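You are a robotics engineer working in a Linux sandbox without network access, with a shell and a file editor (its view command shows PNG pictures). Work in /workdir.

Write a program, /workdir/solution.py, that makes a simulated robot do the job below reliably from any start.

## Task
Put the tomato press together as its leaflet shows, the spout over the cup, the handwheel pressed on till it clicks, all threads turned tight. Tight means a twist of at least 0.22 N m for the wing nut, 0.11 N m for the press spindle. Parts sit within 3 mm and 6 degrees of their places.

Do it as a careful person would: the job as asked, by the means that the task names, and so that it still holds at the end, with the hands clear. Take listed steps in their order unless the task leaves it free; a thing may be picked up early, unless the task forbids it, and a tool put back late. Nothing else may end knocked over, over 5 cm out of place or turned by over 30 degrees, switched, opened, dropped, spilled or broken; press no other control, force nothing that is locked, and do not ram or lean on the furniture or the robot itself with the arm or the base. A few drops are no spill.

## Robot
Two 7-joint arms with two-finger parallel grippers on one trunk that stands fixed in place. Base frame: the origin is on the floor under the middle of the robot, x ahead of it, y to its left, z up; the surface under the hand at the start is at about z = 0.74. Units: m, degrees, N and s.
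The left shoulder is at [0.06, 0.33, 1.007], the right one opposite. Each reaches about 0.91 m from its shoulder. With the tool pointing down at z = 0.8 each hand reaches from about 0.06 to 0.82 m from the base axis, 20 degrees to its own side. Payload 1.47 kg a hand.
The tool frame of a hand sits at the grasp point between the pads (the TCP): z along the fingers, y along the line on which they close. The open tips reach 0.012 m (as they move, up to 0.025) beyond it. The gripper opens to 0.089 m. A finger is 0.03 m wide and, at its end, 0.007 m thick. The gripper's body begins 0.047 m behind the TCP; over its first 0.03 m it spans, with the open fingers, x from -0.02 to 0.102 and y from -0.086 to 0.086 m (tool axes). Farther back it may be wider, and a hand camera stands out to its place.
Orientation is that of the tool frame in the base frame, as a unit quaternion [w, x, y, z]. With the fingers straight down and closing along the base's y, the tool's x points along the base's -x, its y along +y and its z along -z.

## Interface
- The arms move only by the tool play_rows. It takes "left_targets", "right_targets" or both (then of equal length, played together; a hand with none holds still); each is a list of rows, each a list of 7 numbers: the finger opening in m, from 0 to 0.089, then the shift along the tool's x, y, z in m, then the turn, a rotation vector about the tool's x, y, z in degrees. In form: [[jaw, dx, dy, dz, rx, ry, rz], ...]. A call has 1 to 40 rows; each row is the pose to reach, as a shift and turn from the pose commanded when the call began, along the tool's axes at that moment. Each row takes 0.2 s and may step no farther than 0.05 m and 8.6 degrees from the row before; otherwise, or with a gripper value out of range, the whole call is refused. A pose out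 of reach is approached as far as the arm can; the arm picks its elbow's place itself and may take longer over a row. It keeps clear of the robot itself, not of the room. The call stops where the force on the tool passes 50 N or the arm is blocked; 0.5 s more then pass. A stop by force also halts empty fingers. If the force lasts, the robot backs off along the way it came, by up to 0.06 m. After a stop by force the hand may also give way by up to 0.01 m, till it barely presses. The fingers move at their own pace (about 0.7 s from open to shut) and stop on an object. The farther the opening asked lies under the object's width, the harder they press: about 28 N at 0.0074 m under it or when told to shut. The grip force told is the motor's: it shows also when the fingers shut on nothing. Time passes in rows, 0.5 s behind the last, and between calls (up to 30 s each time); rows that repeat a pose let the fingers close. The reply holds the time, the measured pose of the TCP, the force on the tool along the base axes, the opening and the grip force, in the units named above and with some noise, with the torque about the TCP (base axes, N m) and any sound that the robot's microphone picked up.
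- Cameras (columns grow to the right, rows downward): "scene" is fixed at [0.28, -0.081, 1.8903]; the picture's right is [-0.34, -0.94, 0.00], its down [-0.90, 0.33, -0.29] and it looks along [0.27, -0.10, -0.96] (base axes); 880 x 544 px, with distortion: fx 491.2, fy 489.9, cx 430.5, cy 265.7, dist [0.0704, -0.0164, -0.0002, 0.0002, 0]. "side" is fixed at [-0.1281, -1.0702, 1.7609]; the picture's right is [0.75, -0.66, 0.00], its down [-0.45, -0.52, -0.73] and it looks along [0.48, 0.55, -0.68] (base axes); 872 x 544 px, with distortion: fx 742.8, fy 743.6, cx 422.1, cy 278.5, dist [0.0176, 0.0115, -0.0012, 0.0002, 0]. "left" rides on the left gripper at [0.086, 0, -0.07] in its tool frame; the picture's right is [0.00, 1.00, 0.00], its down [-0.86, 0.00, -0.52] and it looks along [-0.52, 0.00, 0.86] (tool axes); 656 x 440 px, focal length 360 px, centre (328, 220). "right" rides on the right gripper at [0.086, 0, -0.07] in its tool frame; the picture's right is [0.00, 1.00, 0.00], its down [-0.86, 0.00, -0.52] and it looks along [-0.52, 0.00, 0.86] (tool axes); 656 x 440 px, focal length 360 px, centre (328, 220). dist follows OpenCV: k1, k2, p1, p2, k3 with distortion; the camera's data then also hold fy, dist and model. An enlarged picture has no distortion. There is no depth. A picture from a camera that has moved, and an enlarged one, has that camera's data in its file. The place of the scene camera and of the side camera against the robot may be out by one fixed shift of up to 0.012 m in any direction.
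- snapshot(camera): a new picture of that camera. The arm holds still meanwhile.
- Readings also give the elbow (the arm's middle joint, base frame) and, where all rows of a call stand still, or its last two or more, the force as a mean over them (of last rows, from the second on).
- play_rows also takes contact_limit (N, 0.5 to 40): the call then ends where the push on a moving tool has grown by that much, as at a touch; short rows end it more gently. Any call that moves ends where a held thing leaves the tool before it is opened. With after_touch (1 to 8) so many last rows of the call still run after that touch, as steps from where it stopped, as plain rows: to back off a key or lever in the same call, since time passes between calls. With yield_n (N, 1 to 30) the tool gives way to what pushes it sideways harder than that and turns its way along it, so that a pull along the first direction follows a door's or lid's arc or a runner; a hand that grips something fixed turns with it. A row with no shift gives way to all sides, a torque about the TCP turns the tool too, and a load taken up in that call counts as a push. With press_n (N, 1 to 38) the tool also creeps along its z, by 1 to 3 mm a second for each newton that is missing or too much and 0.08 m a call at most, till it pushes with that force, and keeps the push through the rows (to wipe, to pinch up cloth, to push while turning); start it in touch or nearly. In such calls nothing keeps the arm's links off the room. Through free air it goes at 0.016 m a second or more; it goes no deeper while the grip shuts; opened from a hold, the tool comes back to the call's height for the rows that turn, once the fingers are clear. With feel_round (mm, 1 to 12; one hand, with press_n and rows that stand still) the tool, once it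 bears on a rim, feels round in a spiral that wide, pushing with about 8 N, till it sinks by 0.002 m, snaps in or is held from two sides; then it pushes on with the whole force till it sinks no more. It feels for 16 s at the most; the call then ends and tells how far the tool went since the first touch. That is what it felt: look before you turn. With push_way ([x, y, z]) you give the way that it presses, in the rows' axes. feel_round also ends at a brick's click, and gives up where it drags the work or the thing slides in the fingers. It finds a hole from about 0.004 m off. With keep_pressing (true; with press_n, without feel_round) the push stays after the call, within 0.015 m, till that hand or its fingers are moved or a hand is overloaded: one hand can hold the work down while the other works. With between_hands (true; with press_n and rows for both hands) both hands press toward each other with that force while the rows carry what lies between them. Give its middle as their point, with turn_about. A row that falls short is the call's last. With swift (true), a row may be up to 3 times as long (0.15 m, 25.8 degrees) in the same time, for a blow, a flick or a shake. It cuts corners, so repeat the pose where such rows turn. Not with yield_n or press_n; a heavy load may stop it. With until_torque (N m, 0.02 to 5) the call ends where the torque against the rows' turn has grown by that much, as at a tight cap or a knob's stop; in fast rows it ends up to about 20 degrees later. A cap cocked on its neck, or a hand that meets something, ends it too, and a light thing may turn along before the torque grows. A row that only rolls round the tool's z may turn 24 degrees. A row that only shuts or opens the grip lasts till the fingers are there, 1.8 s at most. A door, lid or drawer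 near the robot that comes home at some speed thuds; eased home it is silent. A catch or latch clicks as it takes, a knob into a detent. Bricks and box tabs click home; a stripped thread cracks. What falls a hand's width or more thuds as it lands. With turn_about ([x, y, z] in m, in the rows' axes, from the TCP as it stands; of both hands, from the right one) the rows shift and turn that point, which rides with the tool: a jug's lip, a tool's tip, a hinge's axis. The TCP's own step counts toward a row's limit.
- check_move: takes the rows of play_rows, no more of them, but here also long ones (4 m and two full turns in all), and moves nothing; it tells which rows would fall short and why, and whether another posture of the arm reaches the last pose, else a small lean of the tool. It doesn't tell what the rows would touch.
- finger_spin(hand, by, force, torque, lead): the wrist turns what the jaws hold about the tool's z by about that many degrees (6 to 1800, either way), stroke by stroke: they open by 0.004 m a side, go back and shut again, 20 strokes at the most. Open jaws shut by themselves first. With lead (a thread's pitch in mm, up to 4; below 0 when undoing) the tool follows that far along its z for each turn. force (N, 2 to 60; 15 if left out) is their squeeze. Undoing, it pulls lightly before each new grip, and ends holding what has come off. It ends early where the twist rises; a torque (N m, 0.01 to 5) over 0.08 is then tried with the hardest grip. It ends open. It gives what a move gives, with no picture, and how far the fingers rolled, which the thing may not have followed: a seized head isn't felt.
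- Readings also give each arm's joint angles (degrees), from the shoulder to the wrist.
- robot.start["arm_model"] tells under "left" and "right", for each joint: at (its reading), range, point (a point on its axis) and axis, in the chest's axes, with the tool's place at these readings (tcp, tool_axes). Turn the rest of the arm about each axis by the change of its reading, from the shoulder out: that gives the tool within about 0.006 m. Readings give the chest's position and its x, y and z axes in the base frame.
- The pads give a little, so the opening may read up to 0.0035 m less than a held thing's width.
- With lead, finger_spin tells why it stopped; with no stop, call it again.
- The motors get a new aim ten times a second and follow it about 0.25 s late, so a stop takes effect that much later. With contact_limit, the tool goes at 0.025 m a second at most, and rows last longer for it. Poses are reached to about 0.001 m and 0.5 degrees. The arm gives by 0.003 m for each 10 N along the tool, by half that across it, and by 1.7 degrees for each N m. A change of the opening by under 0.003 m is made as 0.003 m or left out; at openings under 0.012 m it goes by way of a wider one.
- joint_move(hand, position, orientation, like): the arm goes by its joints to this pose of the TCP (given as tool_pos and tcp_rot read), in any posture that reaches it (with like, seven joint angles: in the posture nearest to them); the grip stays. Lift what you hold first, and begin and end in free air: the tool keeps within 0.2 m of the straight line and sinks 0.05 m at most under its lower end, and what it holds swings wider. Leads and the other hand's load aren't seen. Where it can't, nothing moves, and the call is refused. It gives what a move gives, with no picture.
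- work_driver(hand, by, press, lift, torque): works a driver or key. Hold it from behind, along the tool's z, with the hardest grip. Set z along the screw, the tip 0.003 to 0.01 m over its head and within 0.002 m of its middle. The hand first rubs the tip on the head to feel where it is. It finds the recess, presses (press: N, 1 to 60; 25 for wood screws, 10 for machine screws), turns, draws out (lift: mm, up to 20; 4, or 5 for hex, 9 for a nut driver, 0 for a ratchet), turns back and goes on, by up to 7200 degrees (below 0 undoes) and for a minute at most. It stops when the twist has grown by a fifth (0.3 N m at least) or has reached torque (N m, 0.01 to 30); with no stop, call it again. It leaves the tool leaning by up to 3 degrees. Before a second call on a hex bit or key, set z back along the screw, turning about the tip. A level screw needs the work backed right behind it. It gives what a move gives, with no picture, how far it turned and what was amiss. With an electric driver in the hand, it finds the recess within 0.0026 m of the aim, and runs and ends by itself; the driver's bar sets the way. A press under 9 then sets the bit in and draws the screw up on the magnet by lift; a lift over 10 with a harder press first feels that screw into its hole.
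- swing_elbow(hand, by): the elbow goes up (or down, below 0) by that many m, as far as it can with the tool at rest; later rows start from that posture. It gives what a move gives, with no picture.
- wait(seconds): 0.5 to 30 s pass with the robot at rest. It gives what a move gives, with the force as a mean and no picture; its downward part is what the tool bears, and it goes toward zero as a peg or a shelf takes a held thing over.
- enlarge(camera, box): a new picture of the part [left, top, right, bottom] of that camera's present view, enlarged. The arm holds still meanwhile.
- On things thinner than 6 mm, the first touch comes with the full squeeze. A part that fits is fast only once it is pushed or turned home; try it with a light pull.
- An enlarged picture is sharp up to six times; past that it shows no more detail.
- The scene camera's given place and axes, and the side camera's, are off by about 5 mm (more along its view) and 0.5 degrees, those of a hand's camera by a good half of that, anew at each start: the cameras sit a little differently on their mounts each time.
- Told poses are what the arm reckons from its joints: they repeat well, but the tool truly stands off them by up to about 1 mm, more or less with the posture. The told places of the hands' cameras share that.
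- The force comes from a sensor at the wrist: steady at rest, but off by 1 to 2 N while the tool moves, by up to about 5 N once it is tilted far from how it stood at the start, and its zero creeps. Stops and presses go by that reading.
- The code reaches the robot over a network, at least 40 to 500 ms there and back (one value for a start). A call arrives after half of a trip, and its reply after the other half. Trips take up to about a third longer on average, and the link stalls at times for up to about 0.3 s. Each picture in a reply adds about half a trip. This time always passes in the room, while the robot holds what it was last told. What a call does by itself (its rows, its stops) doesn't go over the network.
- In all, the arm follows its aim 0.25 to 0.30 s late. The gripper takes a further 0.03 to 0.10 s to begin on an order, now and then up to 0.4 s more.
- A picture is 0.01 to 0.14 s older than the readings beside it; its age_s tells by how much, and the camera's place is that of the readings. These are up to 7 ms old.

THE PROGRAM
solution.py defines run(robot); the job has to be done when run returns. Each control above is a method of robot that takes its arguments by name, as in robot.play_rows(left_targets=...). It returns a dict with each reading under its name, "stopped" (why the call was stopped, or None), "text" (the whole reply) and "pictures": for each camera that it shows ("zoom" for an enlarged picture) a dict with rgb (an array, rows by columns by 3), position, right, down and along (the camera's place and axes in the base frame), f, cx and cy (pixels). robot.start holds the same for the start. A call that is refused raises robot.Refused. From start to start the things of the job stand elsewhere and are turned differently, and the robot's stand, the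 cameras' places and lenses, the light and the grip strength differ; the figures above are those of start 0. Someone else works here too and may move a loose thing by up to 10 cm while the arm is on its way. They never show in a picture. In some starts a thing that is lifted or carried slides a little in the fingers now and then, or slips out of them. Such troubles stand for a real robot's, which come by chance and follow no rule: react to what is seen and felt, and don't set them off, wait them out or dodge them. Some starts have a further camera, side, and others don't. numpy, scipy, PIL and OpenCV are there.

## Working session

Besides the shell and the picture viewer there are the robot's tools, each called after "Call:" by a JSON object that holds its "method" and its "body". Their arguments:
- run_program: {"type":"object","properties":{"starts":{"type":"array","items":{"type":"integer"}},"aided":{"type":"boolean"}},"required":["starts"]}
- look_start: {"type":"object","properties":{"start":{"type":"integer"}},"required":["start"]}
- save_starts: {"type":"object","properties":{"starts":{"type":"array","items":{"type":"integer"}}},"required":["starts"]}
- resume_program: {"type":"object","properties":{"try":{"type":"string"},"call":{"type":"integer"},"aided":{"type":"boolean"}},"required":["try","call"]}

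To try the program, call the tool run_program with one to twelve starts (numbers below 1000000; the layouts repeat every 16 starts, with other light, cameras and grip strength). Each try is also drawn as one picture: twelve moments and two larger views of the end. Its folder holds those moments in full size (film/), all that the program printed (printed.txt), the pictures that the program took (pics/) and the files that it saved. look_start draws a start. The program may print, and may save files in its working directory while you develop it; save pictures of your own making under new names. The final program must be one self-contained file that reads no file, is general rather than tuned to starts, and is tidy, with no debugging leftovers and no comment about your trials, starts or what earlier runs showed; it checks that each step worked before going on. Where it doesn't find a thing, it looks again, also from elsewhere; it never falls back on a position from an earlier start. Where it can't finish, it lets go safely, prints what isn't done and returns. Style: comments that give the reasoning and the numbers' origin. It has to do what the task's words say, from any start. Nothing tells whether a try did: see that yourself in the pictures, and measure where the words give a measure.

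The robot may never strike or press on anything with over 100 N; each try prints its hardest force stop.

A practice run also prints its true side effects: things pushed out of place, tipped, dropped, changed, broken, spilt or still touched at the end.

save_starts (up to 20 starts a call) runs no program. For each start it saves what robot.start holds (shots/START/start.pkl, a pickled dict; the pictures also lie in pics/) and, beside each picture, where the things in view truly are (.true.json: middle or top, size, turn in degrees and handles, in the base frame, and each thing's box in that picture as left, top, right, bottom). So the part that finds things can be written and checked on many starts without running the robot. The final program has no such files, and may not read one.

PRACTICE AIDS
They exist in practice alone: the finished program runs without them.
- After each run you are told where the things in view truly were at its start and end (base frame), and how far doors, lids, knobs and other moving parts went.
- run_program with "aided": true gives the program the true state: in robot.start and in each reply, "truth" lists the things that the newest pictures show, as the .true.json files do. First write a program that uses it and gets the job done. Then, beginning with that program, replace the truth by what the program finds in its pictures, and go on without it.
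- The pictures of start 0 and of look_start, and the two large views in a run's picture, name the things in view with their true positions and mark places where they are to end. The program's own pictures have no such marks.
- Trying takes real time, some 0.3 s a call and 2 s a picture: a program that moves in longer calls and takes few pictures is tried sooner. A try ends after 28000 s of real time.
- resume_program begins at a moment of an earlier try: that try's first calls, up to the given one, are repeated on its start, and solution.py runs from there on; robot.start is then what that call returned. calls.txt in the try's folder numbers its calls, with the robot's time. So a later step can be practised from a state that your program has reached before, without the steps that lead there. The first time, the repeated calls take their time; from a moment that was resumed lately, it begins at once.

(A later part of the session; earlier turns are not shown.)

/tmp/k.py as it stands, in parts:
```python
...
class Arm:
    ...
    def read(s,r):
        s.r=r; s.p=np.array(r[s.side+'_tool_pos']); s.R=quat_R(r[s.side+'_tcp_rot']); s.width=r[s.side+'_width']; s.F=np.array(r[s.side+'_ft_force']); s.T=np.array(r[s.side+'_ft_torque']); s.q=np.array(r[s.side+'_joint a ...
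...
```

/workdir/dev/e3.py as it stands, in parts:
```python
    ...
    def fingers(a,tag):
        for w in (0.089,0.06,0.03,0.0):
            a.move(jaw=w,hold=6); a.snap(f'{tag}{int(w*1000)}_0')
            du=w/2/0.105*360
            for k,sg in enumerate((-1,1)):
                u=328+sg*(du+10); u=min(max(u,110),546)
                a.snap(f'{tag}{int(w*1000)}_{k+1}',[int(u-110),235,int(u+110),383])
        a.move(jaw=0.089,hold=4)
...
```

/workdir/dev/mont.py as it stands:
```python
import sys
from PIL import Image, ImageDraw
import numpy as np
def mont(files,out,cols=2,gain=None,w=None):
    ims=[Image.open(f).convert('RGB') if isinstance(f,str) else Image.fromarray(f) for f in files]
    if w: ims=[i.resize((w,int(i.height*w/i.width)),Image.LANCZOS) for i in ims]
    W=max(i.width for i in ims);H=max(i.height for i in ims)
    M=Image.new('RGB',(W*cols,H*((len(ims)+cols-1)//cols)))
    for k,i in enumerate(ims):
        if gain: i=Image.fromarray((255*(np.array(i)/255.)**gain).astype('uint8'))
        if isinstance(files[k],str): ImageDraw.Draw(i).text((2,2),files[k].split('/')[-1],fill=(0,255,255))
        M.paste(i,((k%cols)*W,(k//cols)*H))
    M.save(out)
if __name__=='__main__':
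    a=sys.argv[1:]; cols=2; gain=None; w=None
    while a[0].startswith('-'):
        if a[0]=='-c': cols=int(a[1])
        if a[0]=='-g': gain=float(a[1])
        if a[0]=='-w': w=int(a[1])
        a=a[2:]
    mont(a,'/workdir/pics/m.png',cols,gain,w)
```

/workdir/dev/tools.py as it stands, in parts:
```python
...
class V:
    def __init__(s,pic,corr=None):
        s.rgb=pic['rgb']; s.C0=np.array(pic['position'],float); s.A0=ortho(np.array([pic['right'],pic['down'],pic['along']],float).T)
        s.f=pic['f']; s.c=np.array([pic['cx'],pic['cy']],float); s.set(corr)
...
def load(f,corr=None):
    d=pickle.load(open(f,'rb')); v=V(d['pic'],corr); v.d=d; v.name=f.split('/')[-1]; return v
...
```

View /workdir/pics/m.png

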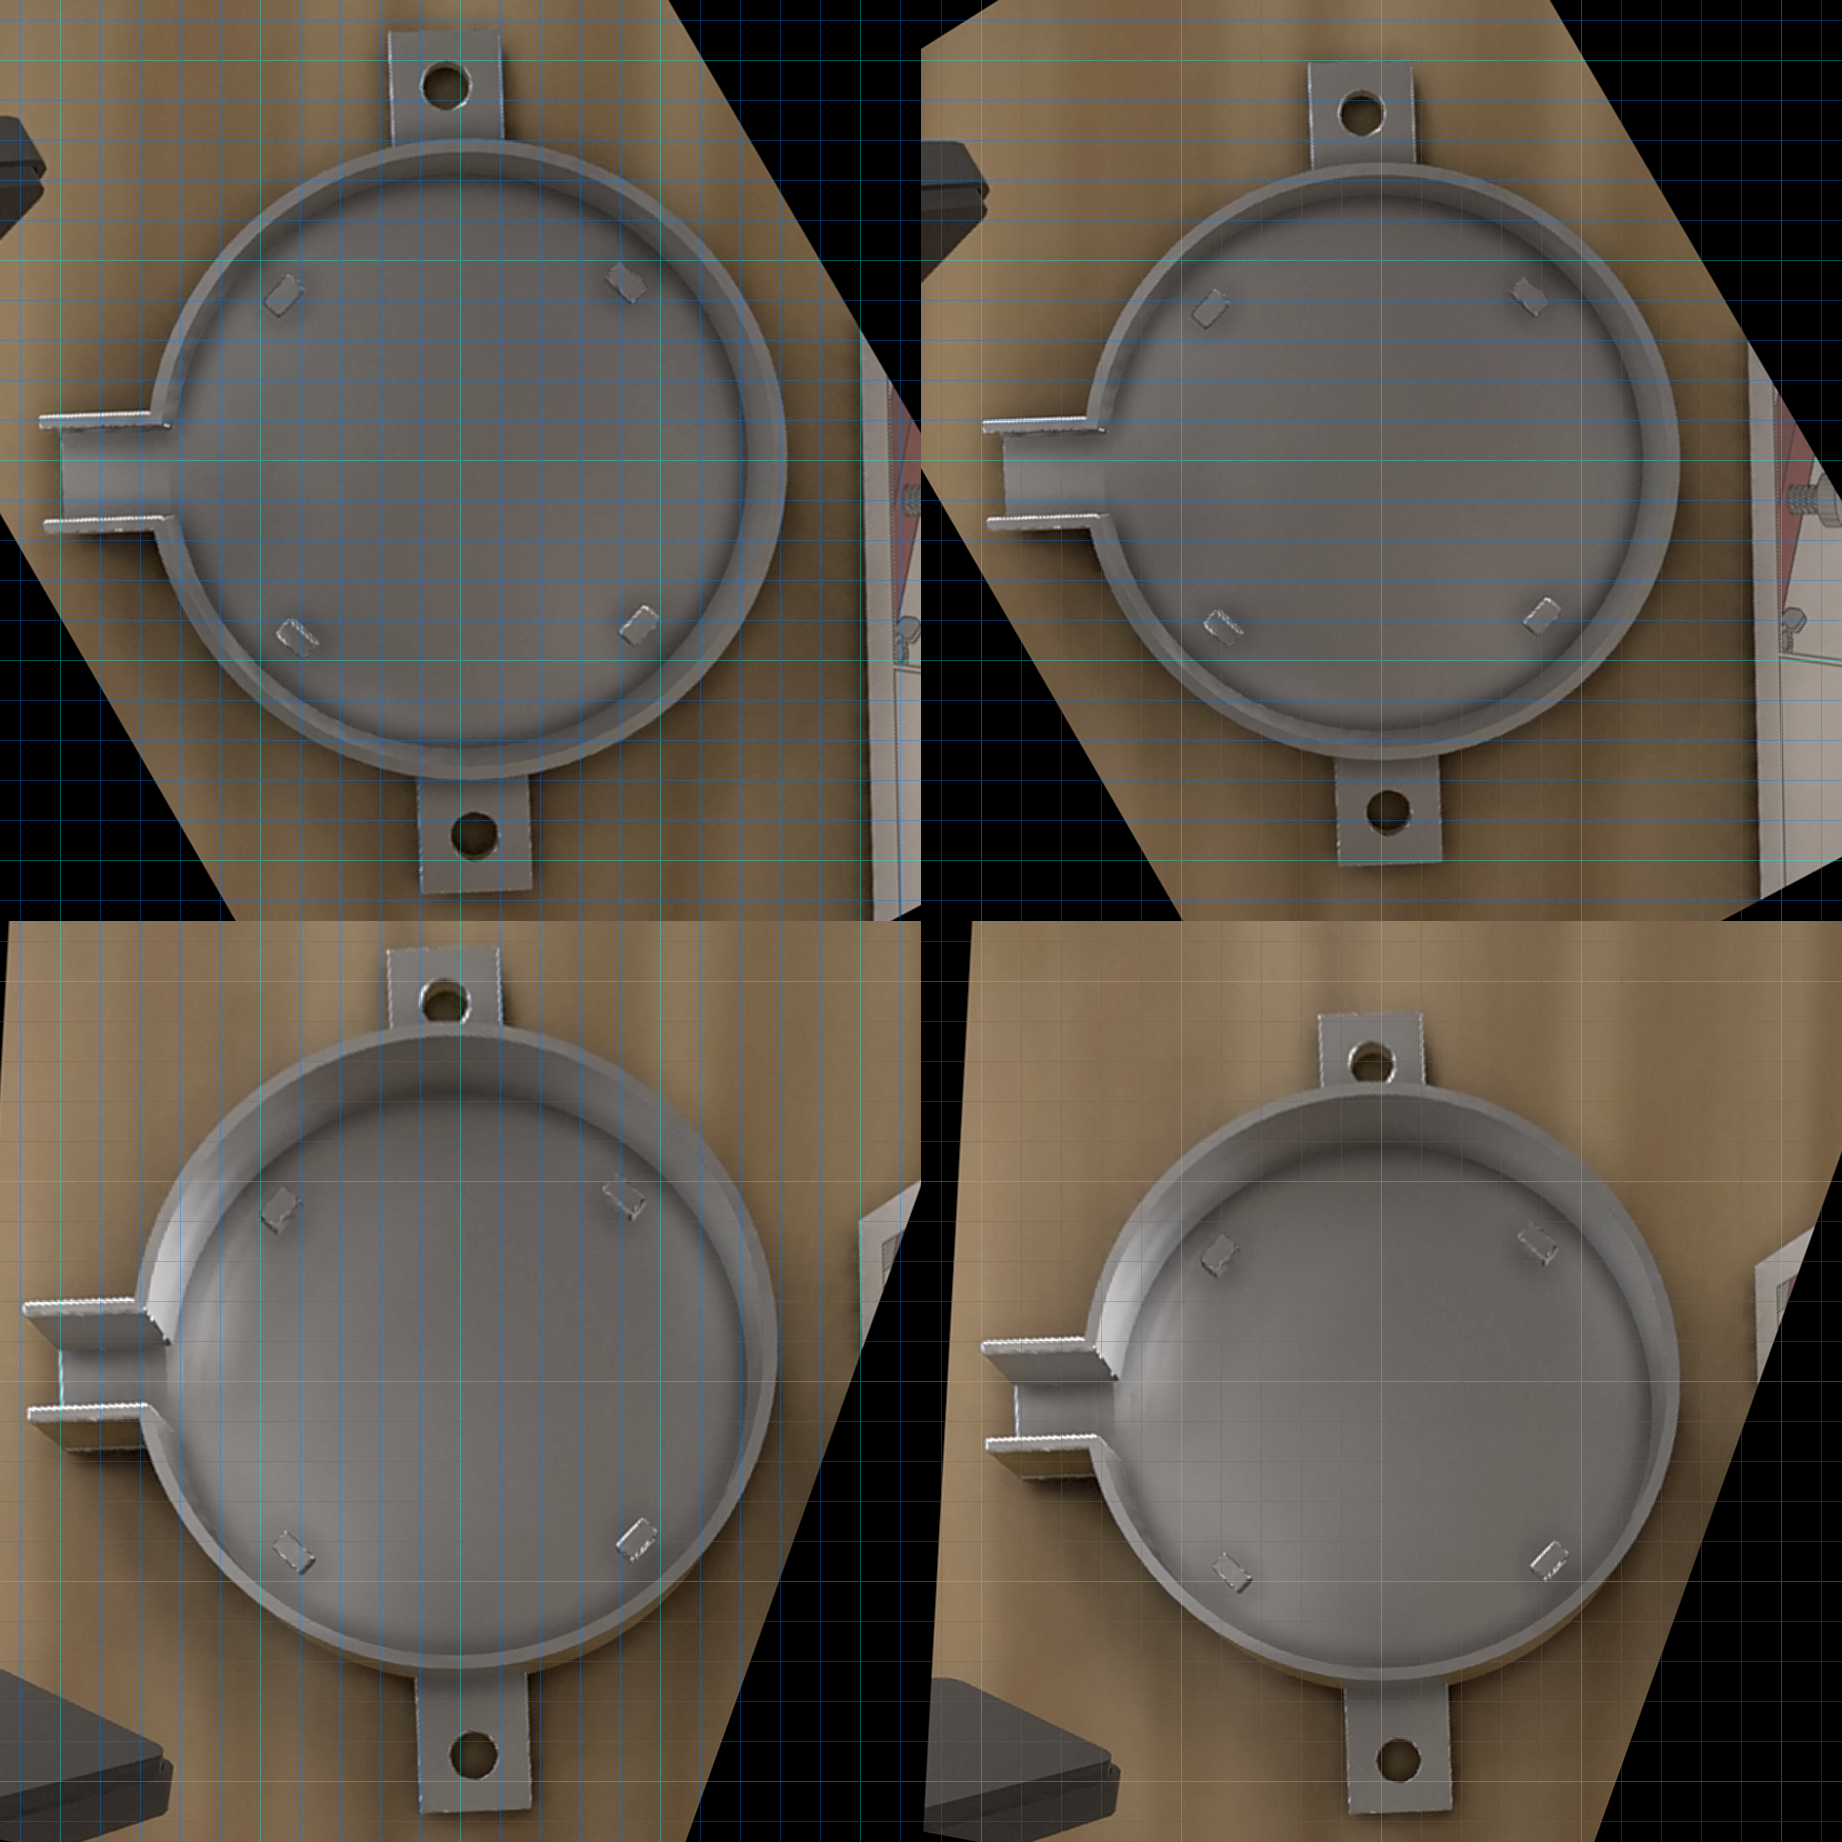

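```bash
cd /workdir
ls runs/004_start0/*.png | xargs -n1 basename | tr '\n' ' '; python3 dev/mont.py -c 4 -w 480 -g 0.7 runs/004_start0/spin*_?.png runs/005_start0/nut[0-3]_0.png runs/004_start0/pad0_0.png runs/004_start0/rack0_0.png runs/004_start0/base0_0.png runs/005_start0/wheel0_0.png runs/005_start0/wheel3_0.png runs/005_start0/plate0_0.png runs/005_start0/basket0_0.png runs/005_start0/washer0_0.png; grep snap runs/008_start0/log.txt | awk '{print $2,$(NF-5),$(NF-4),$(NF-3),$(NF-2),$(NF-1)}' | head -20
```

```text
base0_0.png base0_1.png base0_2.png base0_3.png base1_0.png base1_1.png base1_2.png base1_3.png base2_0.png base2_1.png base2_2.png base2_3.png base3_0.png base3_1.png base3_2.png base3_3.png base4_0.png base4_1.png base4_2.png base4_3.png base5_0.png base5_1.png base5_2.png base5_3.png base6_0.png base6_1.png base6_2.png base6_3.png cup0_0.png cup0_1.png cup1_0.png cup1_1.png cup2_0.png cup2_1.png film.png pad0_0.png pad0_1.png pad1_0.png pad1_1.png pad2_0.png pad2_1.png pad3_0.png pad3_1.png pan3_0.png pan3_1.png rack0_0.png rack0_1.png rack0_2.png rack0_3.png rack1_0.png rack1_1.png rack1_2.png rack1_3.png rack2_0.png rack2_1.png rack2_2.png rack2_3.png rack3_0.png rack3_1.png rack3_2.png rack3_3.png sieve0_0.png sieve0_1.png sieve1_0.png sieve1_1.png sieve2_0.png sieve2_1.png spin0_0.png spin0_1.png spin1_0.png spin1_1.png spin2_0.png spin2_1.png spin3_0.png spin3_1.png tray0_0.png tray0_1.png tray1_0.png tray1_1.png tray2_0.png tray2_1.png cup0_0 720.3 328.0 220.0 (440, 656,
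cup1_0 720.3 328.0 220.0 (440, 656,
cup2_0 720.3 328.0 220.0 (440, 656,
sieve0_0 1181.2 328.0 220.0 (440, 656,
sieve1_0 1181.2 328.0 220.0 (440, 656,
sieve2_0 1181.2 328.0 220.0 (440, 656,
sieve3_0 1181.2 328.0 220.0 (440, 656,
tray0_0 720.3 328.0 220.0 (440, 656,
tray1_0 720.3 328.0 220.0 (440, 656,
tray2_0 720.3 328.0 220.0 (440, 656,
pan0_0 590.6 328.0 220.0 (440, 656,
pan1_0 590.6 328.0 220.0 (440, 656,
pan2_0 590.6 328.0 220.0 (440, 656,
pan3_0 590.6 328.0 220.0 (440, 656,
sp0 360.1 328.0 220.0 (440, 656,
sp1 360.1 328.0 220.0 (440, 656,
sp2 360.1 328.0 220.0 (440, 656,
sp3 360.1 328.0 220.0 (440, 656,
rim0 360.1 328.0 220.0 (440, 656,
rim1 360.1 328.0 220.0 (440, 656,
```

View /workdir/pics/m.png

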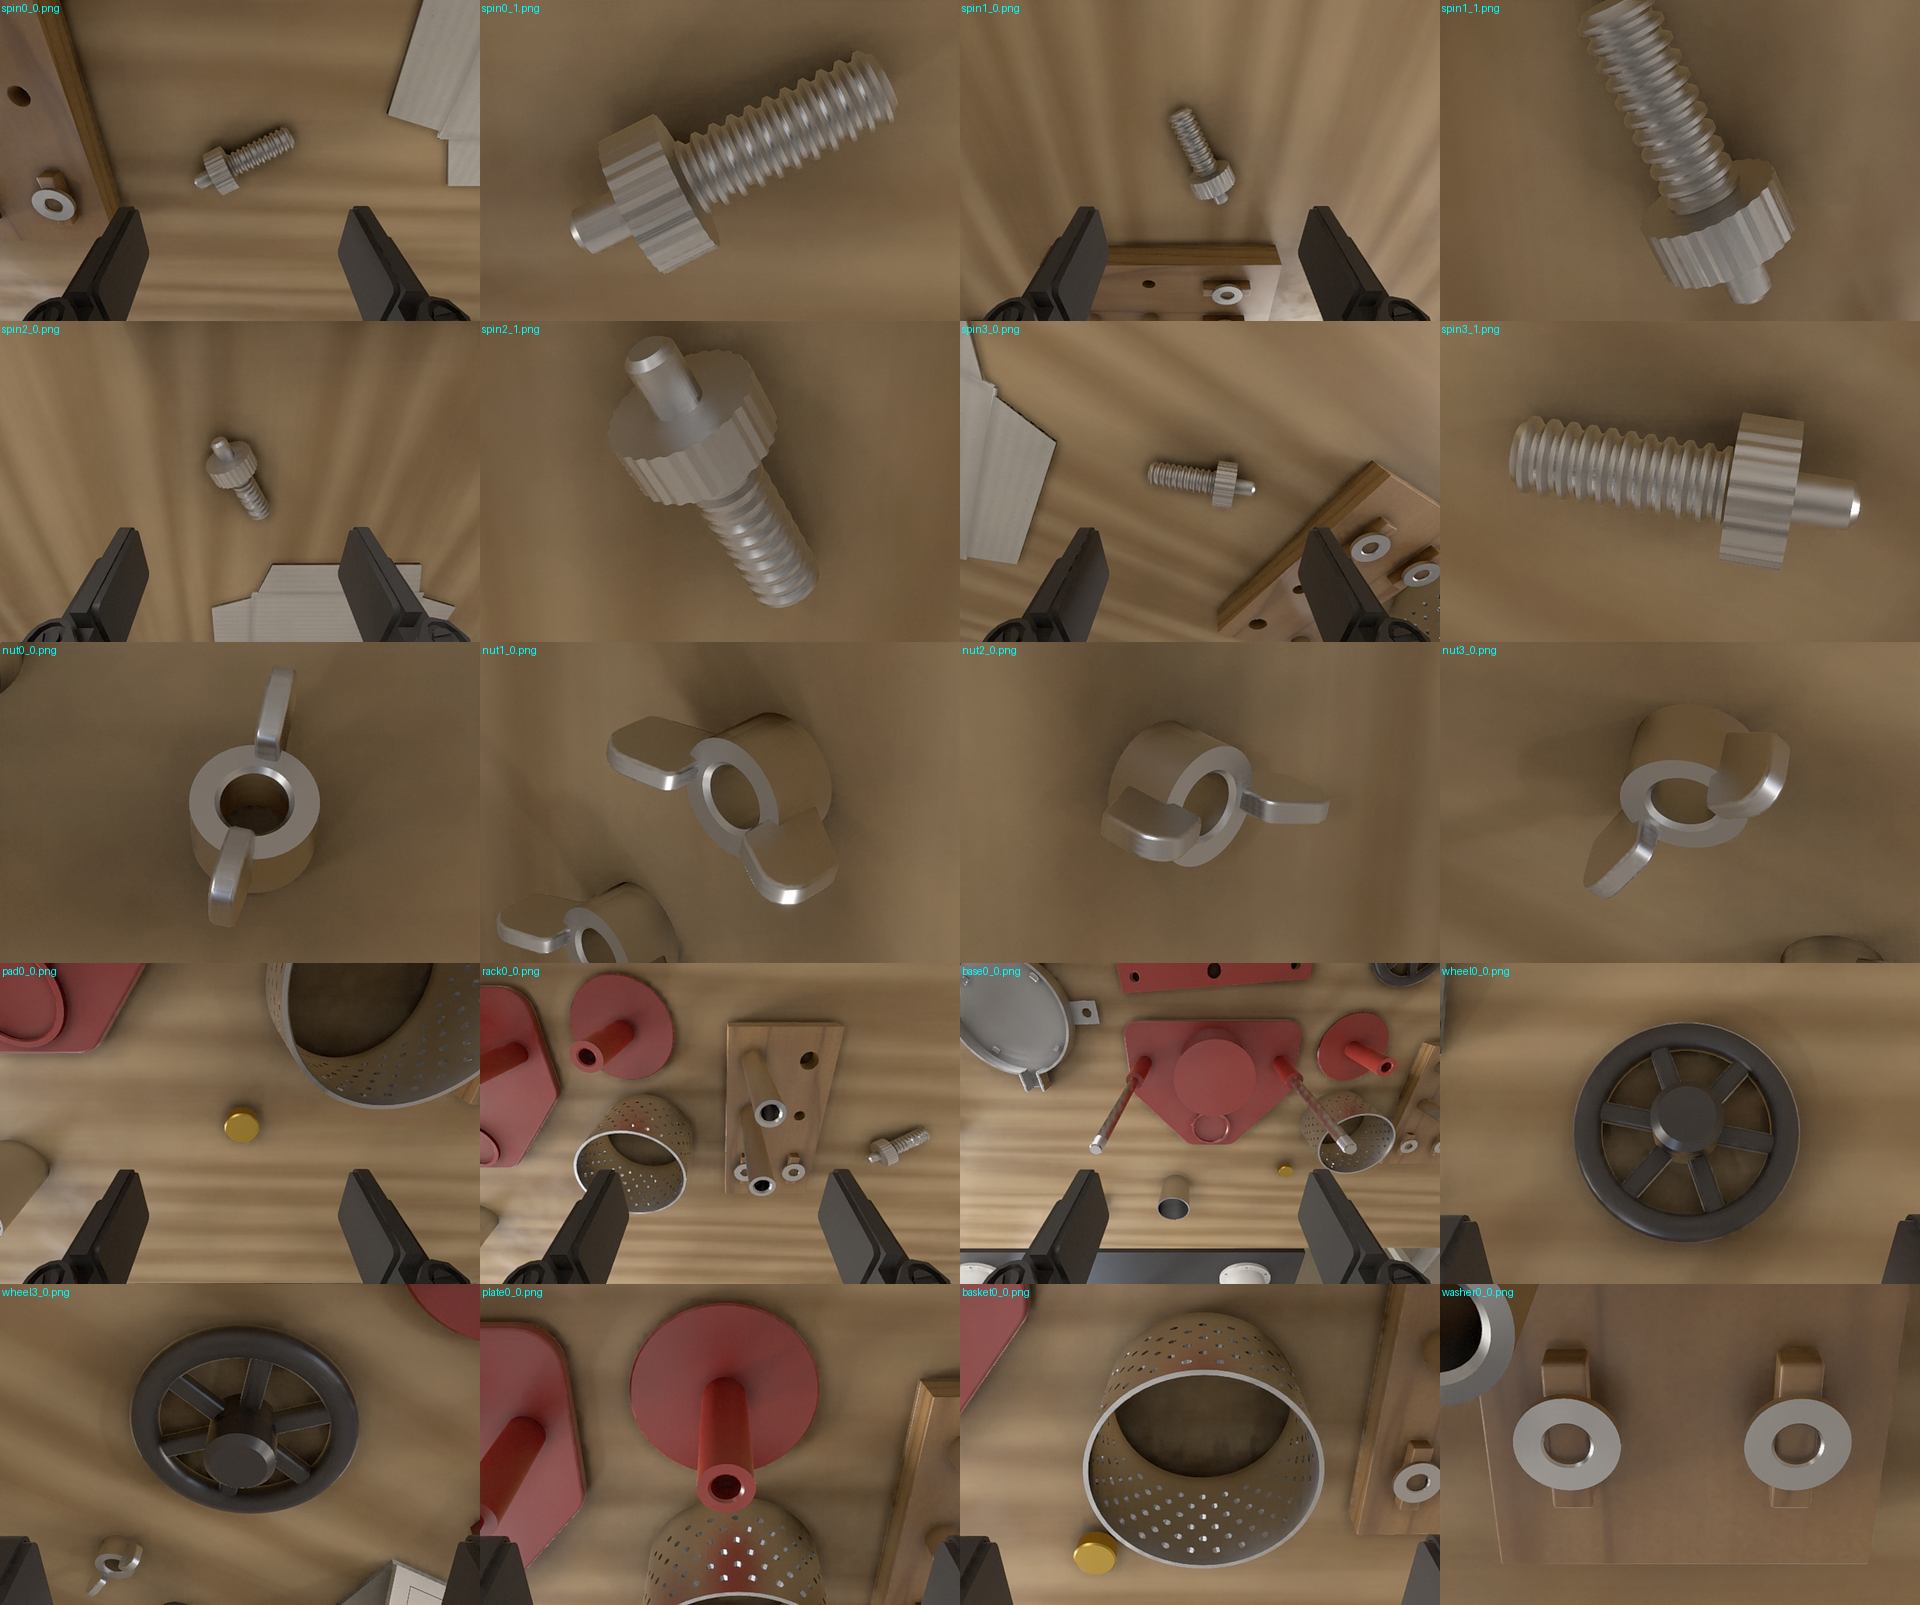

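```bash
cd /workdir && ls shots/1 shots/1/pics; python3 dev/mont.py -c 4 -w 480 -g 0.8 $(for i in $(seq 0 15); do echo shots/$i/pics/*scene.png; done); awk '{print $NF,$(NF-1)}' tab.txt | grep -E "\[0.7" | awk '{print $2}' | sort | uniq -c
```

```text
shots/1:
pics
start.pkl

shots/1/pics:
000_left.json
000_left.png
000_left.true.json
000_right.json
000_right.png
000_right.true.json
000_scene.json
000_scene.png
000_scene.true.json
000_side.json
000_side.png
000_side.true.json
      8 [0.727,
      1 [0.728,
      1 [0.729,
      2 [0.73,
      1 [0.731,
      4 [0.733,
    175 [0.74,
     32 [0.762,
     32 [0.771,
```

View /workdir/pics/m.png

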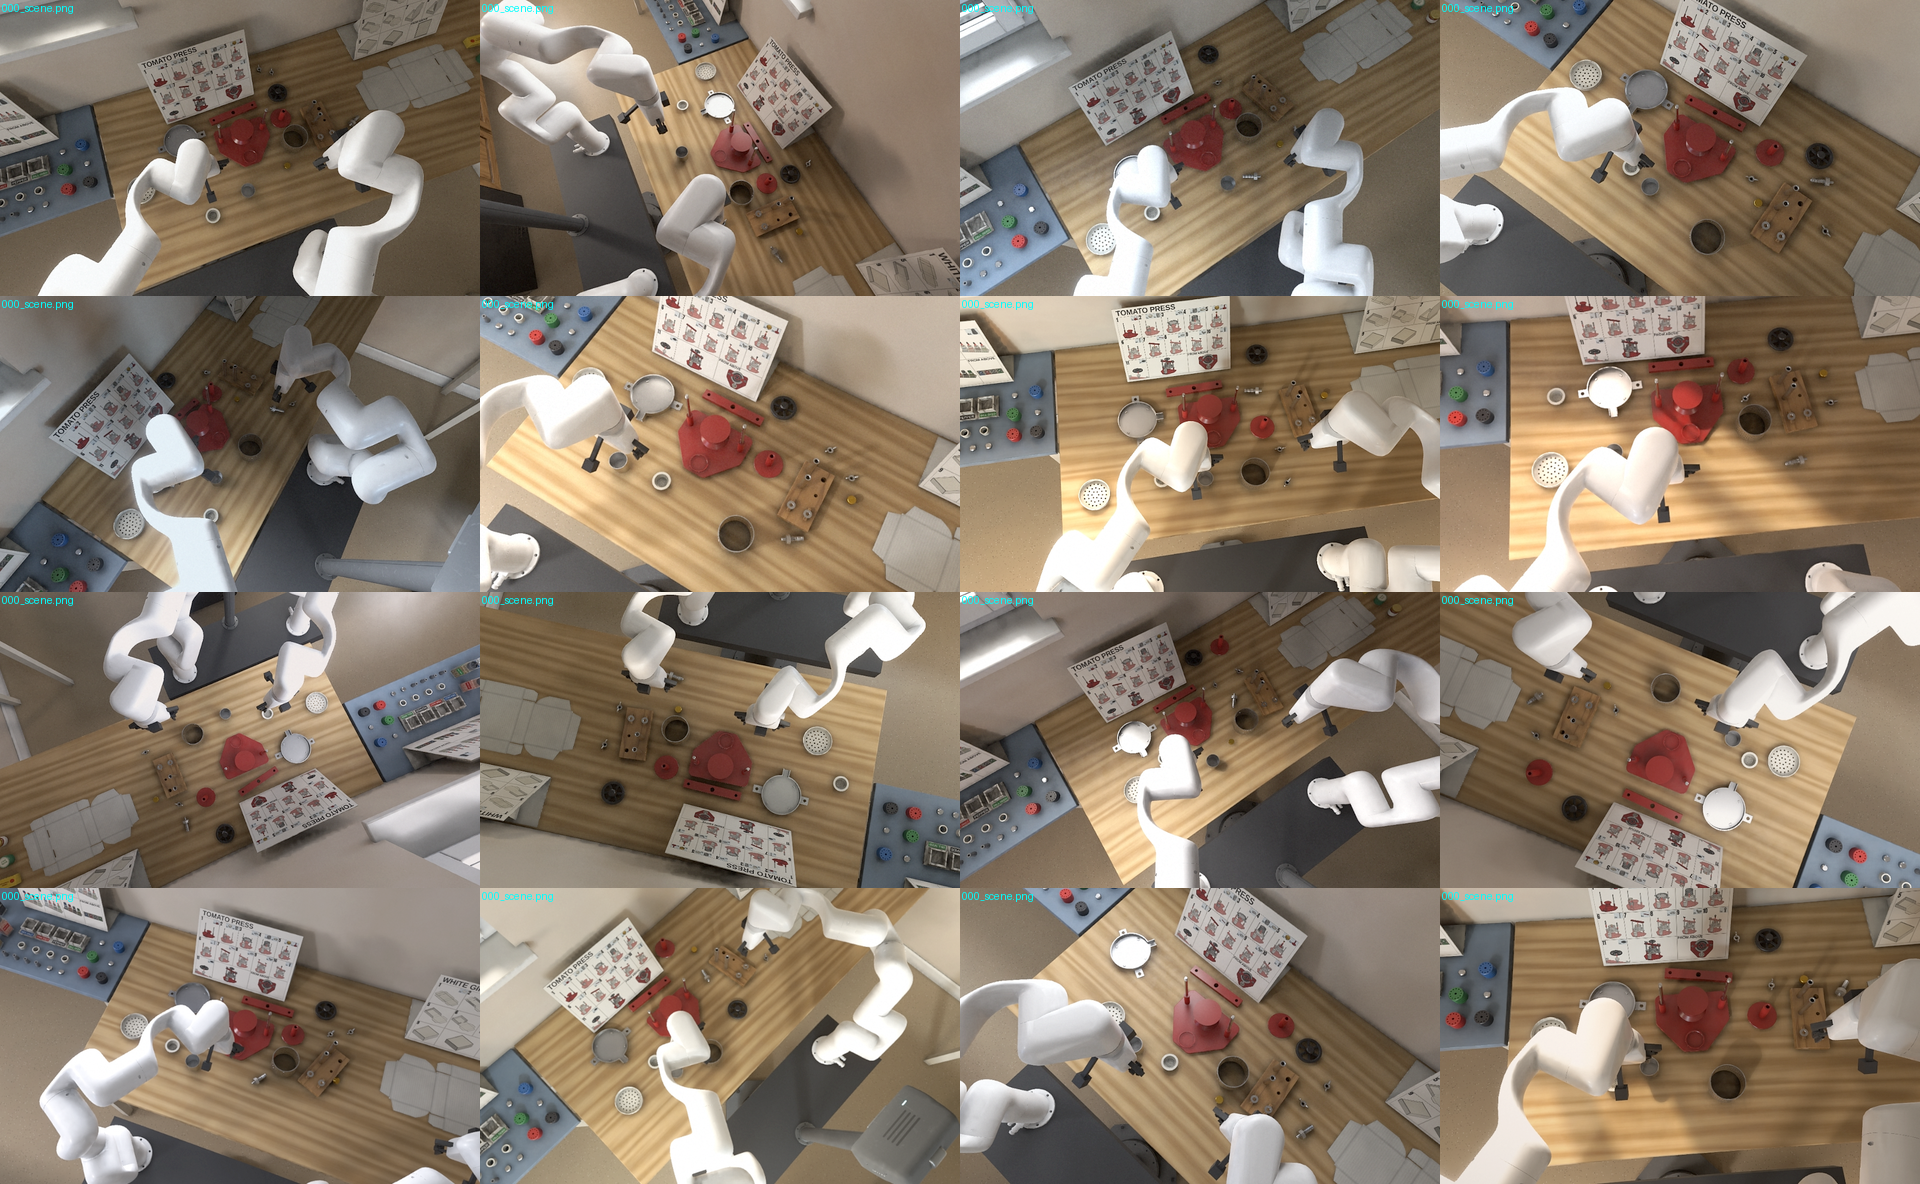

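```bash
mkdir -p /workdir/src && cd /workdir && cat > src/a_math.py <<'E'
import itertools
from dataclasses import dataclass, field

import cv2
import numpy as np
from scipy.spatial.transform import Rotation

# ---------------------------------------------------------------------------------------------
# Poses. All lengths are in mm and all angles in degrees. The frame is the robot's base frame
# raised to the table's nominal height, so z is the height over the table. A pose is a 4x4 matrix.
# ---------------------------------------------------------------------------------------------
TABLE_Z = 740.0
UP = np.array([0.0, 0.0, 1.0])


def from_metres(point):
    return np.asarray(point, float) * 1000 - TABLE_Z * UP


def pose(position=(0, 0, 0), turn=(0, 0, 0)):
    """A pose from a position and a rotation vector or matrix."""
    result = np.eye(4)
    result[:3, 3] = position
    result[:3, :3] = turn if np.ndim(turn) == 2 else Rotation.from_rotvec(turn, degrees=True).as_matrix()
    return result


def upright(x=0.0, y=0.0, z=0.0, yaw=0.0):
    return pose((x, y, z), (0, 0, yaw))


def inv(frame):
    return np.linalg.inv(frame)


def apply(frame, points):
    return np.asarray(points, float) @ frame[:3, :3].T + frame[:3, 3]


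def shifted(frame, shift):
    return pose(shift) @ frame


def raised(frame, height):
    return shifted(frame, height * UP)


def turn_vector(matrix):
    return Rotation.from_matrix(matrix[:3, :3]).as_rotvec(degrees=True)


def norm(vectors):
    return np.linalg.norm(vectors, axis=-1)


def unit(vectors):
    return vectors / (norm(vectors)[..., None] + 1e-12)


def heading(vector):
    return np.degrees(np.arctan2(vector[1], vector[0]))


def direction(angle):
    return np.array([np.cos(np.radians(angle)), np.sin(np.radians(angle)), 0.0])


def wrap(angle):
    return (angle + 180) % 360 - 180


def yaw_of(frame):
    return heading(frame[:3, 0])


def lean_of(frame):
    return np.degrees(np.arccos(np.clip(frame[2, 2], -1, 1)))


def tool_turn(yaw, tilt=0.0):
    """Fingers down with the camera on the side `yaw`, then tipped toward that side by `tilt`."""
    return upright(yaw=yaw) @ pose(turn=(0, -tilt, 0)) @ pose(turn=(180, 0, 0))


E
cat > src/c_vision.py <<'E'
# ---------------------------------------------------------------------------------------------
# Vision. Bare metal mirrors the table, so colour blobs do not outline the parts; their rims do.
# A part is a list of edge samples. It is found by correlating these with the edge directions in
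# pictures rectified to each rim's height, and measured by pulling the samples onto the edges.
# ---------------------------------------------------------------------------------------------
CAMERA_MOUNT = pose((86.4, 0, -69.8), np.array([[0, 1, 0], [-0.856, 0, -0.517], [-0.517, 0, 0.856]]).T)


def sample(image, pixels):
    flat = pixels.reshape(-1, 2).astype(np.float32)
    rows = np.pad(flat, ((0, -len(flat) % 1024), (0, 0))).reshape(-1, 1024, 2)  # remap limits the map's sides
    values = cv2.remap(image, rows, None, cv2.INTER_LINEAR).reshape(-1, image.shape[2])
    return values[:len(flat)].reshape(pixels.shape[:-1] + (-1,))


class View:
    """One picture of a hand's camera."""

    def __init__(self, picture, hand):
        self.hand, self.opening = hand, hand.opening
        axes = Rotation.from_matrix(np.array([picture['right'], picture['down'], picture['along']]).T)
        self.told = pose(from_metres(picture['position']), axes.as_matrix())
        self.focal = picture['f']
        self.centre = np.array([picture['cx'], picture['cy']]) - 0.5
        self.size = np.array(picture['rgb'].shape[1::-1])
        # Logarithms make contrast independent of the light. Channels: brightness, red over green and
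        # blue over green; the last two count double, as grey steel and wood differ mostly in hue.
        logs = np.log(cv2.GaussianBlur(picture['rgb'].astype(np.float32), (0, 0), 0.7) + 12)
        self.colour = logs @ np.array([[0.3, 0.5, 0.2], [2, -2, 0], [0, -2, 2]], np.float32).T

    @property
    def camera(self):
        return self.told @ self.hand.mount_error

    def project(self, points):
        local = apply(inv(self.camera), points)
        return local[..., :2] / np.maximum(local[..., 2:], 1) * self.focal + self.centre

    def shows(self, points, margin=3):
        """Which points lie inside the picture and are not behind a finger."""
        pixels = self.project(points)
        inside = ((pixels > margin) & (pixels < self.size - 1 - margin)).all(-1)
        to_tool = CAMERA_MOUNT @ inv(self.told)
        eye, ends = apply(to_tool, self.camera[:3, 3]), apply(to_tool, points)
        tip = tip_length(self.opening)
        # The camera looks between the fingers. A ray is cut if it meets a finger or a knuckle in one of
        # these planes beside the gap: (distance from the pad, start of the finger behind its tip).
        for beside, behind in ((0, -2), (4, -2), (8, -2), (14, 18), (24, 40), (34, 50), (45, 62)):
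            share = (self.opening / 2 + beside) / np.maximum(abs(ends[..., 1] - eye[1]), 1e-6)
            hit = eye + share[..., None] * (ends - eye)
            inside &= ~((share < 0.99) & (abs(hit[..., 0]) < 18) & (hit[..., 2] < tip - behind))
        return inside

    def edge_points(self, edges, frame):
        """The samples of `edges` for a part at `frame`: points, tangents and whether each can be seen."""
        points, tangents = apply(frame, edges[:, :3]), edges[:, 3:6] @ frame[:3, :3].T
        toward = unit(self.camera[:3, 3] - points)
        points = points + edges[:, 6:7] * unit(np.cross(tangents, toward))
        facing = (edges[:, 7:10] @ frame[:3, :3].T * toward).sum(1) >= 0
        return points, tangents, facing & self.shows(points)

    def nearest_edges(self, points, tangents, reach):
        """For each sample the pixel of the best edge within `reach` mm, its normal and a weight of 0 to 1."""
        pixels = self.project(points)
        along = unit(self.project(points + 0.1 * tangents) - pixels)
        normals = along[:, ::-1] * (1, -1)
        scale = self.focal / np.maximum(norm(points - self.camera[:3, 3]), 30)
        span = max(reach * np.median(scale), 1.5)
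        offsets = np.arange(-np.ceil(2 * span) - 2, np.ceil(2 * span) + 3) / 2
        line = pixels[:, None] + offsets[:, None] * normals[:, None]
        before, after = (sample(self.colour, line + side * along[:, None]) for side in (-1.2, 1.2))
        profile = (before + after + sample(self.colour, line)) / 3
        strength = norm(profile[:, 2:] - profile[:, :-2])
        offsets = offsets[1:-1]
        left, middle, right = strength[:, :-2], strength[:, 1:-1], strength[:, 2:]
        clear = np.maximum(middle - norm(after - before)[:, 2:-2] / 2.4, 0)  # crossing edges do not count
        weights = clear ** 2 / (clear ** 2 + 0.03 ** 2)                      # 0.03 per pixel: well over the grain
        merit = (middle >= np.maximum(left, right)) * weights * clear ** 0.3 * np.exp(-(offsets[1:-1] / span) ** 2)
        best = np.arange(len(points)), merit.argmax(1)
        vertex = 0.25 * (left - right)[best] / np.minimum((left + right - 2 * middle)[best], -1e-9)
        found = pixels + (offsets[1:-1][best[1]] + np.clip(vertex, -0.25, 0.25))[:, None] * normals
        return found, normals / scale[:, None], weights[best] * (merit[best] > 0)


def fit(views, edges, frame_for, spread, reaches=(2.0, 1.2, 0.7, 0.5, 0.4)):
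    """Pull a model onto the pictures' edges.

    `frame_for(x)` gives the part's pose for the unknowns x, which start at zero and are expected
    within `spread`. Returns the pose and the share of the visible samples that lie on an edge."""
    x, spread, share = np.zeros(len(spread)), np.asarray(spread, float), 0.0
    for reach in reaches:
        matches, frame = [], frame_for(x)
        for view in views:
            points, tangents, seen = view.edge_points(edges, frame)
            if seen.any():
                matches.append((view, apply(inv(frame), points[seen]),
                                *view.nearest_edges(points[seen], tangents[seen], reach)))
        if sum(len(match[1]) for match in matches) < 15:
            return frame, 0.0

        def misses(unknowns):
            moved = frame_for(unknowns)
            return np.concatenate([((view.project(apply(moved, local)) - found) * normals).sum(1)
                                   for view, local, found, normals, _ in matches])

        weights, miss = np.concatenate([match[4] for match in matches]), misses(x)
        slopes = np.stack([(misses(x + 0.01 * step) - miss) / 0.01 for step in np.eye(len(x))], 1)
        change = np.zeros(len(x))
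        for _ in range(4):
            # Neighbouring samples share their errors, so each counts as a measurement good to 1 mm only.
            trust = weights / (1 + ((miss + slopes @ change) / (0.4 * reach)) ** 2) ** 2
            change = np.linalg.solve(slopes.T * trust @ slopes + np.diag(spread ** -2),
                                     -slopes.T * trust @ miss - x / spread ** 2)
        x = x + change
        share = np.mean(weights * (abs(miss + slopes @ change) < max(0.5, reach)))
    return frame_for(x), share


E
cat > dev/t1.py <<'E'
import sys,glob,pickle
for f in ('a_math','c_vision'): exec(open(f'/workdir/src/{f}.py').read())
np.set_printoptions(precision=2,suppress=True,linewidth=200)
def tip_length(w): return 12+np.sqrt(55**2-(w/2-9)**2)-42.04
def ring(r,z,x=0,y=0,step=2.0):
    a=np.linspace(0,2*np.pi,max(24,int(2*np.pi*r/step)),endpoint=False); e=np.zeros((len(a),10))
    e[:,0]=x+r*np.cos(a); e[:,1]=y+r*np.sin(a); e[:,2]=z; e[:,3]=-np.sin(a); e[:,4]=np.cos(a); return e
class H: opening=89; mount_error=np.eye(4)
h=H(); c=np.load('dev/corr0_right.npy'); ref=np.r_[c[:3]*1000,np.degrees(c[3:])]
h.mount_error=pose(ref[:3],ref[3:])
def L(p): return [View(pickle.load(open(f,'rb'))['pic'],h) for f in sorted(glob.glob('/workdir/runs/'+p+'.pkl'))]
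vs=L('004_start0/base?_?')
for v in vs: print(v.focal,end=' ')
print()
B=upright(618,-235,0,0)
feats={'ped':(48,80,0,0),'ro':(30.5,15,-106,0),'ri':(26.3,15,-106,0),'r1':(4.3,213,0,93.9),'r2':(4.3,213,0,-93.9),'s1':(10,80,0,93.9),'s2':(10,80,0,-93.9)}
for n,(r,z,x,y) in feats.items():
    def ff(u): return B@pose((x+u[0],y+u[1],z+u[2]))@np.diag([1+u[3]/r,1+u[3]/r,1,1])
    F,s=fit(vs,ring(r,0),ff,[5,5,5,1]); print(n,F[:3,3],F[0,0]*r,s)
E=np.concatenate([ring(*f) for f in feats.values()])
for sub in (vs,[v for v in vs if v.focal<400],[v for v in vs if v.focal>400]):
    def ff(u):
        h.mount_error=pose(u[4:7],u[7:10]); return B@upright(*u[:4])
    F,s=fit(sub,E,ff,[5,5,2,1,3,3,3,.3,.3,.3],(4,4,3,2,2,1.2,.7,.5,.4))
    print(len(sub),F[:3,3],yaw_of(F),s,h.mount_error[:3,3],turn_vector(h.mount_error),ref)
E
python3 dev/t1.py
```

```text
360.1 720.3 720.3 720.3 360.1 720.3 720.3 720.3 360.1 720.3 720.3 720.3 360.1 720.3 720.3 720.3 360.1 720.3 720.3 720.3 360.1 720.3 720.3 720.3 360.1 720.3 720.3 720.3 
ped [ 619.11 -234.7    80.01] 47.934452016506995 0.7685554
ro [ 513.46 -234.57   16.22] 30.44440559877315 0.7685423
ri [ 512.68 -234.35   15.76] 26.274677182240183 0.6651788
r1 [ 619.16 -140.98  213.73] 4.191203619108524 0.7613231
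r2 [ 619.17 -328.94  213.78] 4.261362856200398 0.7727005
s1 [ 619.18 -141.03   79.82] 9.854225529902944 0.63223356
s2 [ 619.24 -328.48   79.97] 9.851243880751996 0.52370137
28 [ 619.09 -234.67   -0.99] -0.26429871717780795 0.6433774 [-1.53 -0.68 -2.95] [-0.03  0.06  0.07] [-1.91  0.17 -3.53  0.04  0.14  0.09]
7 [ 619.11 -234.64   -0.86] -0.25686513713433273 0.54296064 [-1.25 -0.53 -2.58] [-0.    0.02  0.03] [-1.91  0.17 -3.53  0.04  0.14  0.09]
21 [ 619.08 -234.68   -1.05] -0.2467306105948912 0.70570934 [-1.62 -0.64 -3.06] [-0.02  0.08  0.08] [-1.91  0.17 -3.53  0.04  0.14  0.09]
```

```bash
cd /workdir && cat > dev/truth.py <<'E'
import pickle,json,glob,numpy as np
BASE={}
for ls,p in (((0,2,4,8),(619,-235)),((1,5,6,7,13),(668,12)),((3,9,15),(668,-88)),((10,11),(668,-34)),((12,14),(678,117))):
    for l in ls: BASE[l]=np.array(p,float)
def layout(l):
    out=[];cur=None
    for line in open('/workdir/tab.txt'):
        if line.startswith('---'): cur=int(line.split()[2]); continue
        if cur==l%16:
            n=line[:line.index('[')].strip(); c=eval(line[line.index('['):line.index(']')+1]); r=line.split(']')[2].split()
            out.append((n,np.array(c)*1000-[0,0,740],float(r[0]),float(r[1])))
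    return out
if __name__=='__main__':
    d={}
    for l in range(16):
        for n,c,y,t in layout(l): d.setdefault(n,[]).append([*(c[:2]-BASE[l]),np.hypot(c[0]-60,c[1]-330),np.hypot(c[0]-60,c[1]+330)])
    for n,v in d.items():
        v=np.array(v); print(f'{n:16s}',len(v),v.min(0)[:2].round(),v.max(0)[:2].round(),'best-arm dist',np.sort(v[:,2:].min(1))[[0,-3,-2,-1]].round())
    for l in range(16): print(l,[(n[:4],(c[:2]-BASE[l]).round().tolist(),y) for n,c,y,t in layout(l) if n in('crossbeam','press spindle','juice pan')])
E
python3 dev/truth.py; cat shots/0/pics/000_scene.true.json | head -c 900; grep jmove runs/00[4-8]*/log.txt | cut -c1-170 | head
```

```text
crossbeam        16 [ 91. -62.] [141.  56.] best-arm dist [677. 800. 807. 811.]
drain tray       16 [-256.  261.] [ 41. 496.] best-arm dist [381. 592. 594. 668.]
handwheel        16 [-202. -380.] [ 286. -132.] best-arm dist [428. 856. 857. 863.]
juice cup        16 [-266.    1.] [-158.  250.] best-arm dist [324. 485. 498. 507.]
juice pan        16 [-10. 247.] [ 65. 382.] best-arm dist [613. 673. 676. 681.]
press basket     16 [-271. -208.] [-93.  25.] best-arm dist [318. 528. 566. 572.]
press spindle    16 [-317. -515.] [165. -99.] best-arm dist [291. 696. 742. 777.]
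pressing plate   16 [ -83. -399.] [ 251. -185.] best-arm dist [546. 803. 833. 873.]
seed sieve       16 [-285.  -13.] [ 63. 465.] best-arm dist [385. 532. 576. 681.]
spacer tube      32 [ -85. -359.] [  51. -296.] best-arm dist [525. 645. 652. 660.]
thrust pad       16 [-212. -470.] [ 146. -106.] best-arm dist [365. 675. 694. 757.]
washer           32 [-163. -392.] [ -71. -295.] best-arm dist [454. 536. 539. 570.]
wing nut         32 [-314. -484.] [ 282. -173.] best-arm dist [312. 846. 859. 863.]
0 [('cros', [112.0, 0.0], -86.0), ('juic', [49.0, 258.0], -88.0), ('pres', [-107.0, -486.0], -140.0)]
1 [('cros', [91.0, -7.0], 91.0), ('juic', [1.0, 252.0], -89.0), ('pres', [-85.0, -467.0], -79.0)]
2 [('cros', [125.0, -46.0], -94.0), ('juic', [-10.0, 274.0], -86.0), ('pres', [-257.0, -99.0], 104.0)]
3 [('cros', [123.0, 21.0], -85.0), ('juic', [45.0, 265.0], -89.0), ('pres', [118.0, -393.0], -160.0)]
4 [('cros', [112.0, -5.0], -102.0), ('juic', [29.0, 288.0], -81.0), ('pres', [-259.0, -258.0], 149.0)]
5 [('cros', [125.0, 5.0], -90.0), ('juic', [17.0, 265.0], -84.0), ('pres', [-170.0, -359.0], 24.0)]
6 [('cros', [116.0, 45.0], -88.0), ('juic', [12.0, 268.0], 1.0), ('pres', [70.0, -186.0], 77.0)]
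7 [('cros', [141.0, 8.0], -90.0), ('juic', [65.0, 255.0], -86.0), ('pres', [-235.0, -320.0], 179.0)]
8 [('cros', [121.0, 24.0], -80.0), ('juic', [34.0, 262.0], -90.0), ('pres', [165.0, -378.0], -11.0)]
9 [('cros', [93.0, -9.0], -92.0), ('juic', [44.0, 253.0], -92.0), ('pres', [-317.0, -252.0], 23.0)]
10 [('cros', [111.0, -9.0], -91.0), ('juic', [38.0, 247.0], -92.0), ('pres', [-55.0, -234.0], 61.0)]
11 [('cros', [134.0, 22.0], -93.0), ('juic', [35.0, 261.0], -90.0), ('pres', [-64.0, -515.0], -109.0)]
12 [('cros', [116.0, -62.0], -90.0), ('juic', [32.0, 252.0], -89.0), ('pres', [-203.0, -126.0], 37.0)]
13 [('cros', [134.0, 18.0], -94.0), ('juic', [65.0, 302.0], -89.0), ('pres', [13.0, -222.0], -98.0)]
14 [('cros', [111.0, 56.0], -88.0), ('juic', [12.0, 382.0], 64.0), ('pres', [-90.0, -492.0], -98.0)]
15 [('cros', [119.0, -29.0], -99.0), ('juic', [25.0, 260.0], -96.0), ('pres', [31.0, -488.0], -39.0)]
{"time_s": 0.0, "things": [{"name": "juice cup", "centre": [0.377, -0.172, 0.77], "size": [0.056, 0.055, 0.06], "yaw": -100.0, "tilt": 0, "foot_top_z": [0.74, 0.8], "box": [442, 337, 468, 364]}, {"name": "seed sieve", "centre": [0.334, -0.008, 0.75], "size": [0.058, 0.057, 0.021], "yaw": 148.0, "tilt": 0, "foot_top_z": [0.74, 0.761], "box": [377, 382, 404, 410]}, {"name": "juice pan", "centre": [0.668, 0.023, 0.751], "size": [0.216, 0.175, 0.022], "yaw": -88.0, "tilt": 0, "foot_top_z": [0.74, 0.762], "box": [289, 228, 378, 290]}, {"name": "drain tray", "centre": [0.533, 0.236, 0.749], "size": [0.112, 0.112, 0.018], "yaw": 77.0, "tilt": 0, "foot_top_z": [0.74, 0.758], "box": [233, 325, 286, 375]}, {"name": "press basket", "centre": [0.52, -0.435, 0.776], "size": [0.103, 0.103, 0.072], "yaw": -90.0, "tilt": 0, "foot_top_z": [0.74, 0.812], "box": [514, 228, 565, 280]}, {"name":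 "pressing plruns/005_start0/log.txt:jmove 3.2 1.61 [-12.0653 -42.709   -2.4236 127.3555  -1.6508  95.3258 -14.    ] [-11.6 -42.9  -2.7 127.4  -1.8  95.3 -13.7] [-0.0001 -0.0001  0.00
runs/005_start0/log.txt:jmove 6.8 1.82 [ -0.     -25.6487   0.     116.4094   0.      89.2393   0.    ] [ -0.4 -25.7   0.2 116.5   0.2  89.1  -0.3] [ 0.0005 -0.0001  0.00
runs/005_start0/log.txt:jmove 46.3 1.51 [ 10.483   13.7715  -5.5236 101.7414  -7.9159  19.8888 102.    ] [  8.4  13.7  -3.3 101.6  -8.3  20.3 102.1] [-0.0002 -0.0003  0. 
runs/005_start0/log.txt:jmove 54.9 1.69 [ 26.6784  19.7584 -10.2969  92.3675 -21.4722  26.5029 -56.    ] [ 24.2  19.7  -7.4  92.3 -23.5  26.6 -54.8] [ 0.0002  0.0008 -0.0
runs/005_start0/log.txt:jmove 61.9 0.97 [ 26.9049  17.7257  -5.5688 118.5314  36.9951 -35.3044 -24.    ] [ 27.   17.7  -5.6 118.6  36.9 -35.2 -23.8] [-0.0001  0.0007 -0.0
runs/005_start0/log.txt:jmove 69.4 1.29 [ 42.3484  15.547  -38.5324 113.928   -6.2954  -5.8936  62.    ] [ 41.6  15.5 -37.7 113.9  -5.9  -5.9  61.5] [ 0.0004  0.0003 -0.0
runs/005_start0/log.txt:jmove 75.8 0.93 [ 61.8884  23.6659 -53.2726 107.9823 -13.3227  -0.8996 -10.    ] [ 61.4  23.5 -52.9 107.9 -15.1  -0.7  -8.5] [ 0.0002  0.0004 -0.0
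runs/005_start0/log.txt:jmove 84.5 1.81 [ 22.0424  30.6333 -19.082   69.8655   7.1804  51.1153 140.    ] [ 22.5  30.6 -19.7  70.1   7.4  51.  139.8] [-0.0005 -0.0006 -0.0
runs/005_start0/log.txt:jmove 95.8 2.92 [  15.7602   32.9571   -2.2228   64.4053   -7.2569   53.6747 -118.    ] [  14.1   33.3    0.3   63.8   -8.9   54.2 -117.2] [ 0.000
runs/005_start0/log.txt:jmove 106.6 2.52 [ 16.5622  22.0069  -9.6995  93.4405 -12.8207  15.6789 110.    ] [ 19.6  22.3 -13.1  93.4  -9.7  15.5 107.8] [ 0.0006 -0.0006 -0.
```

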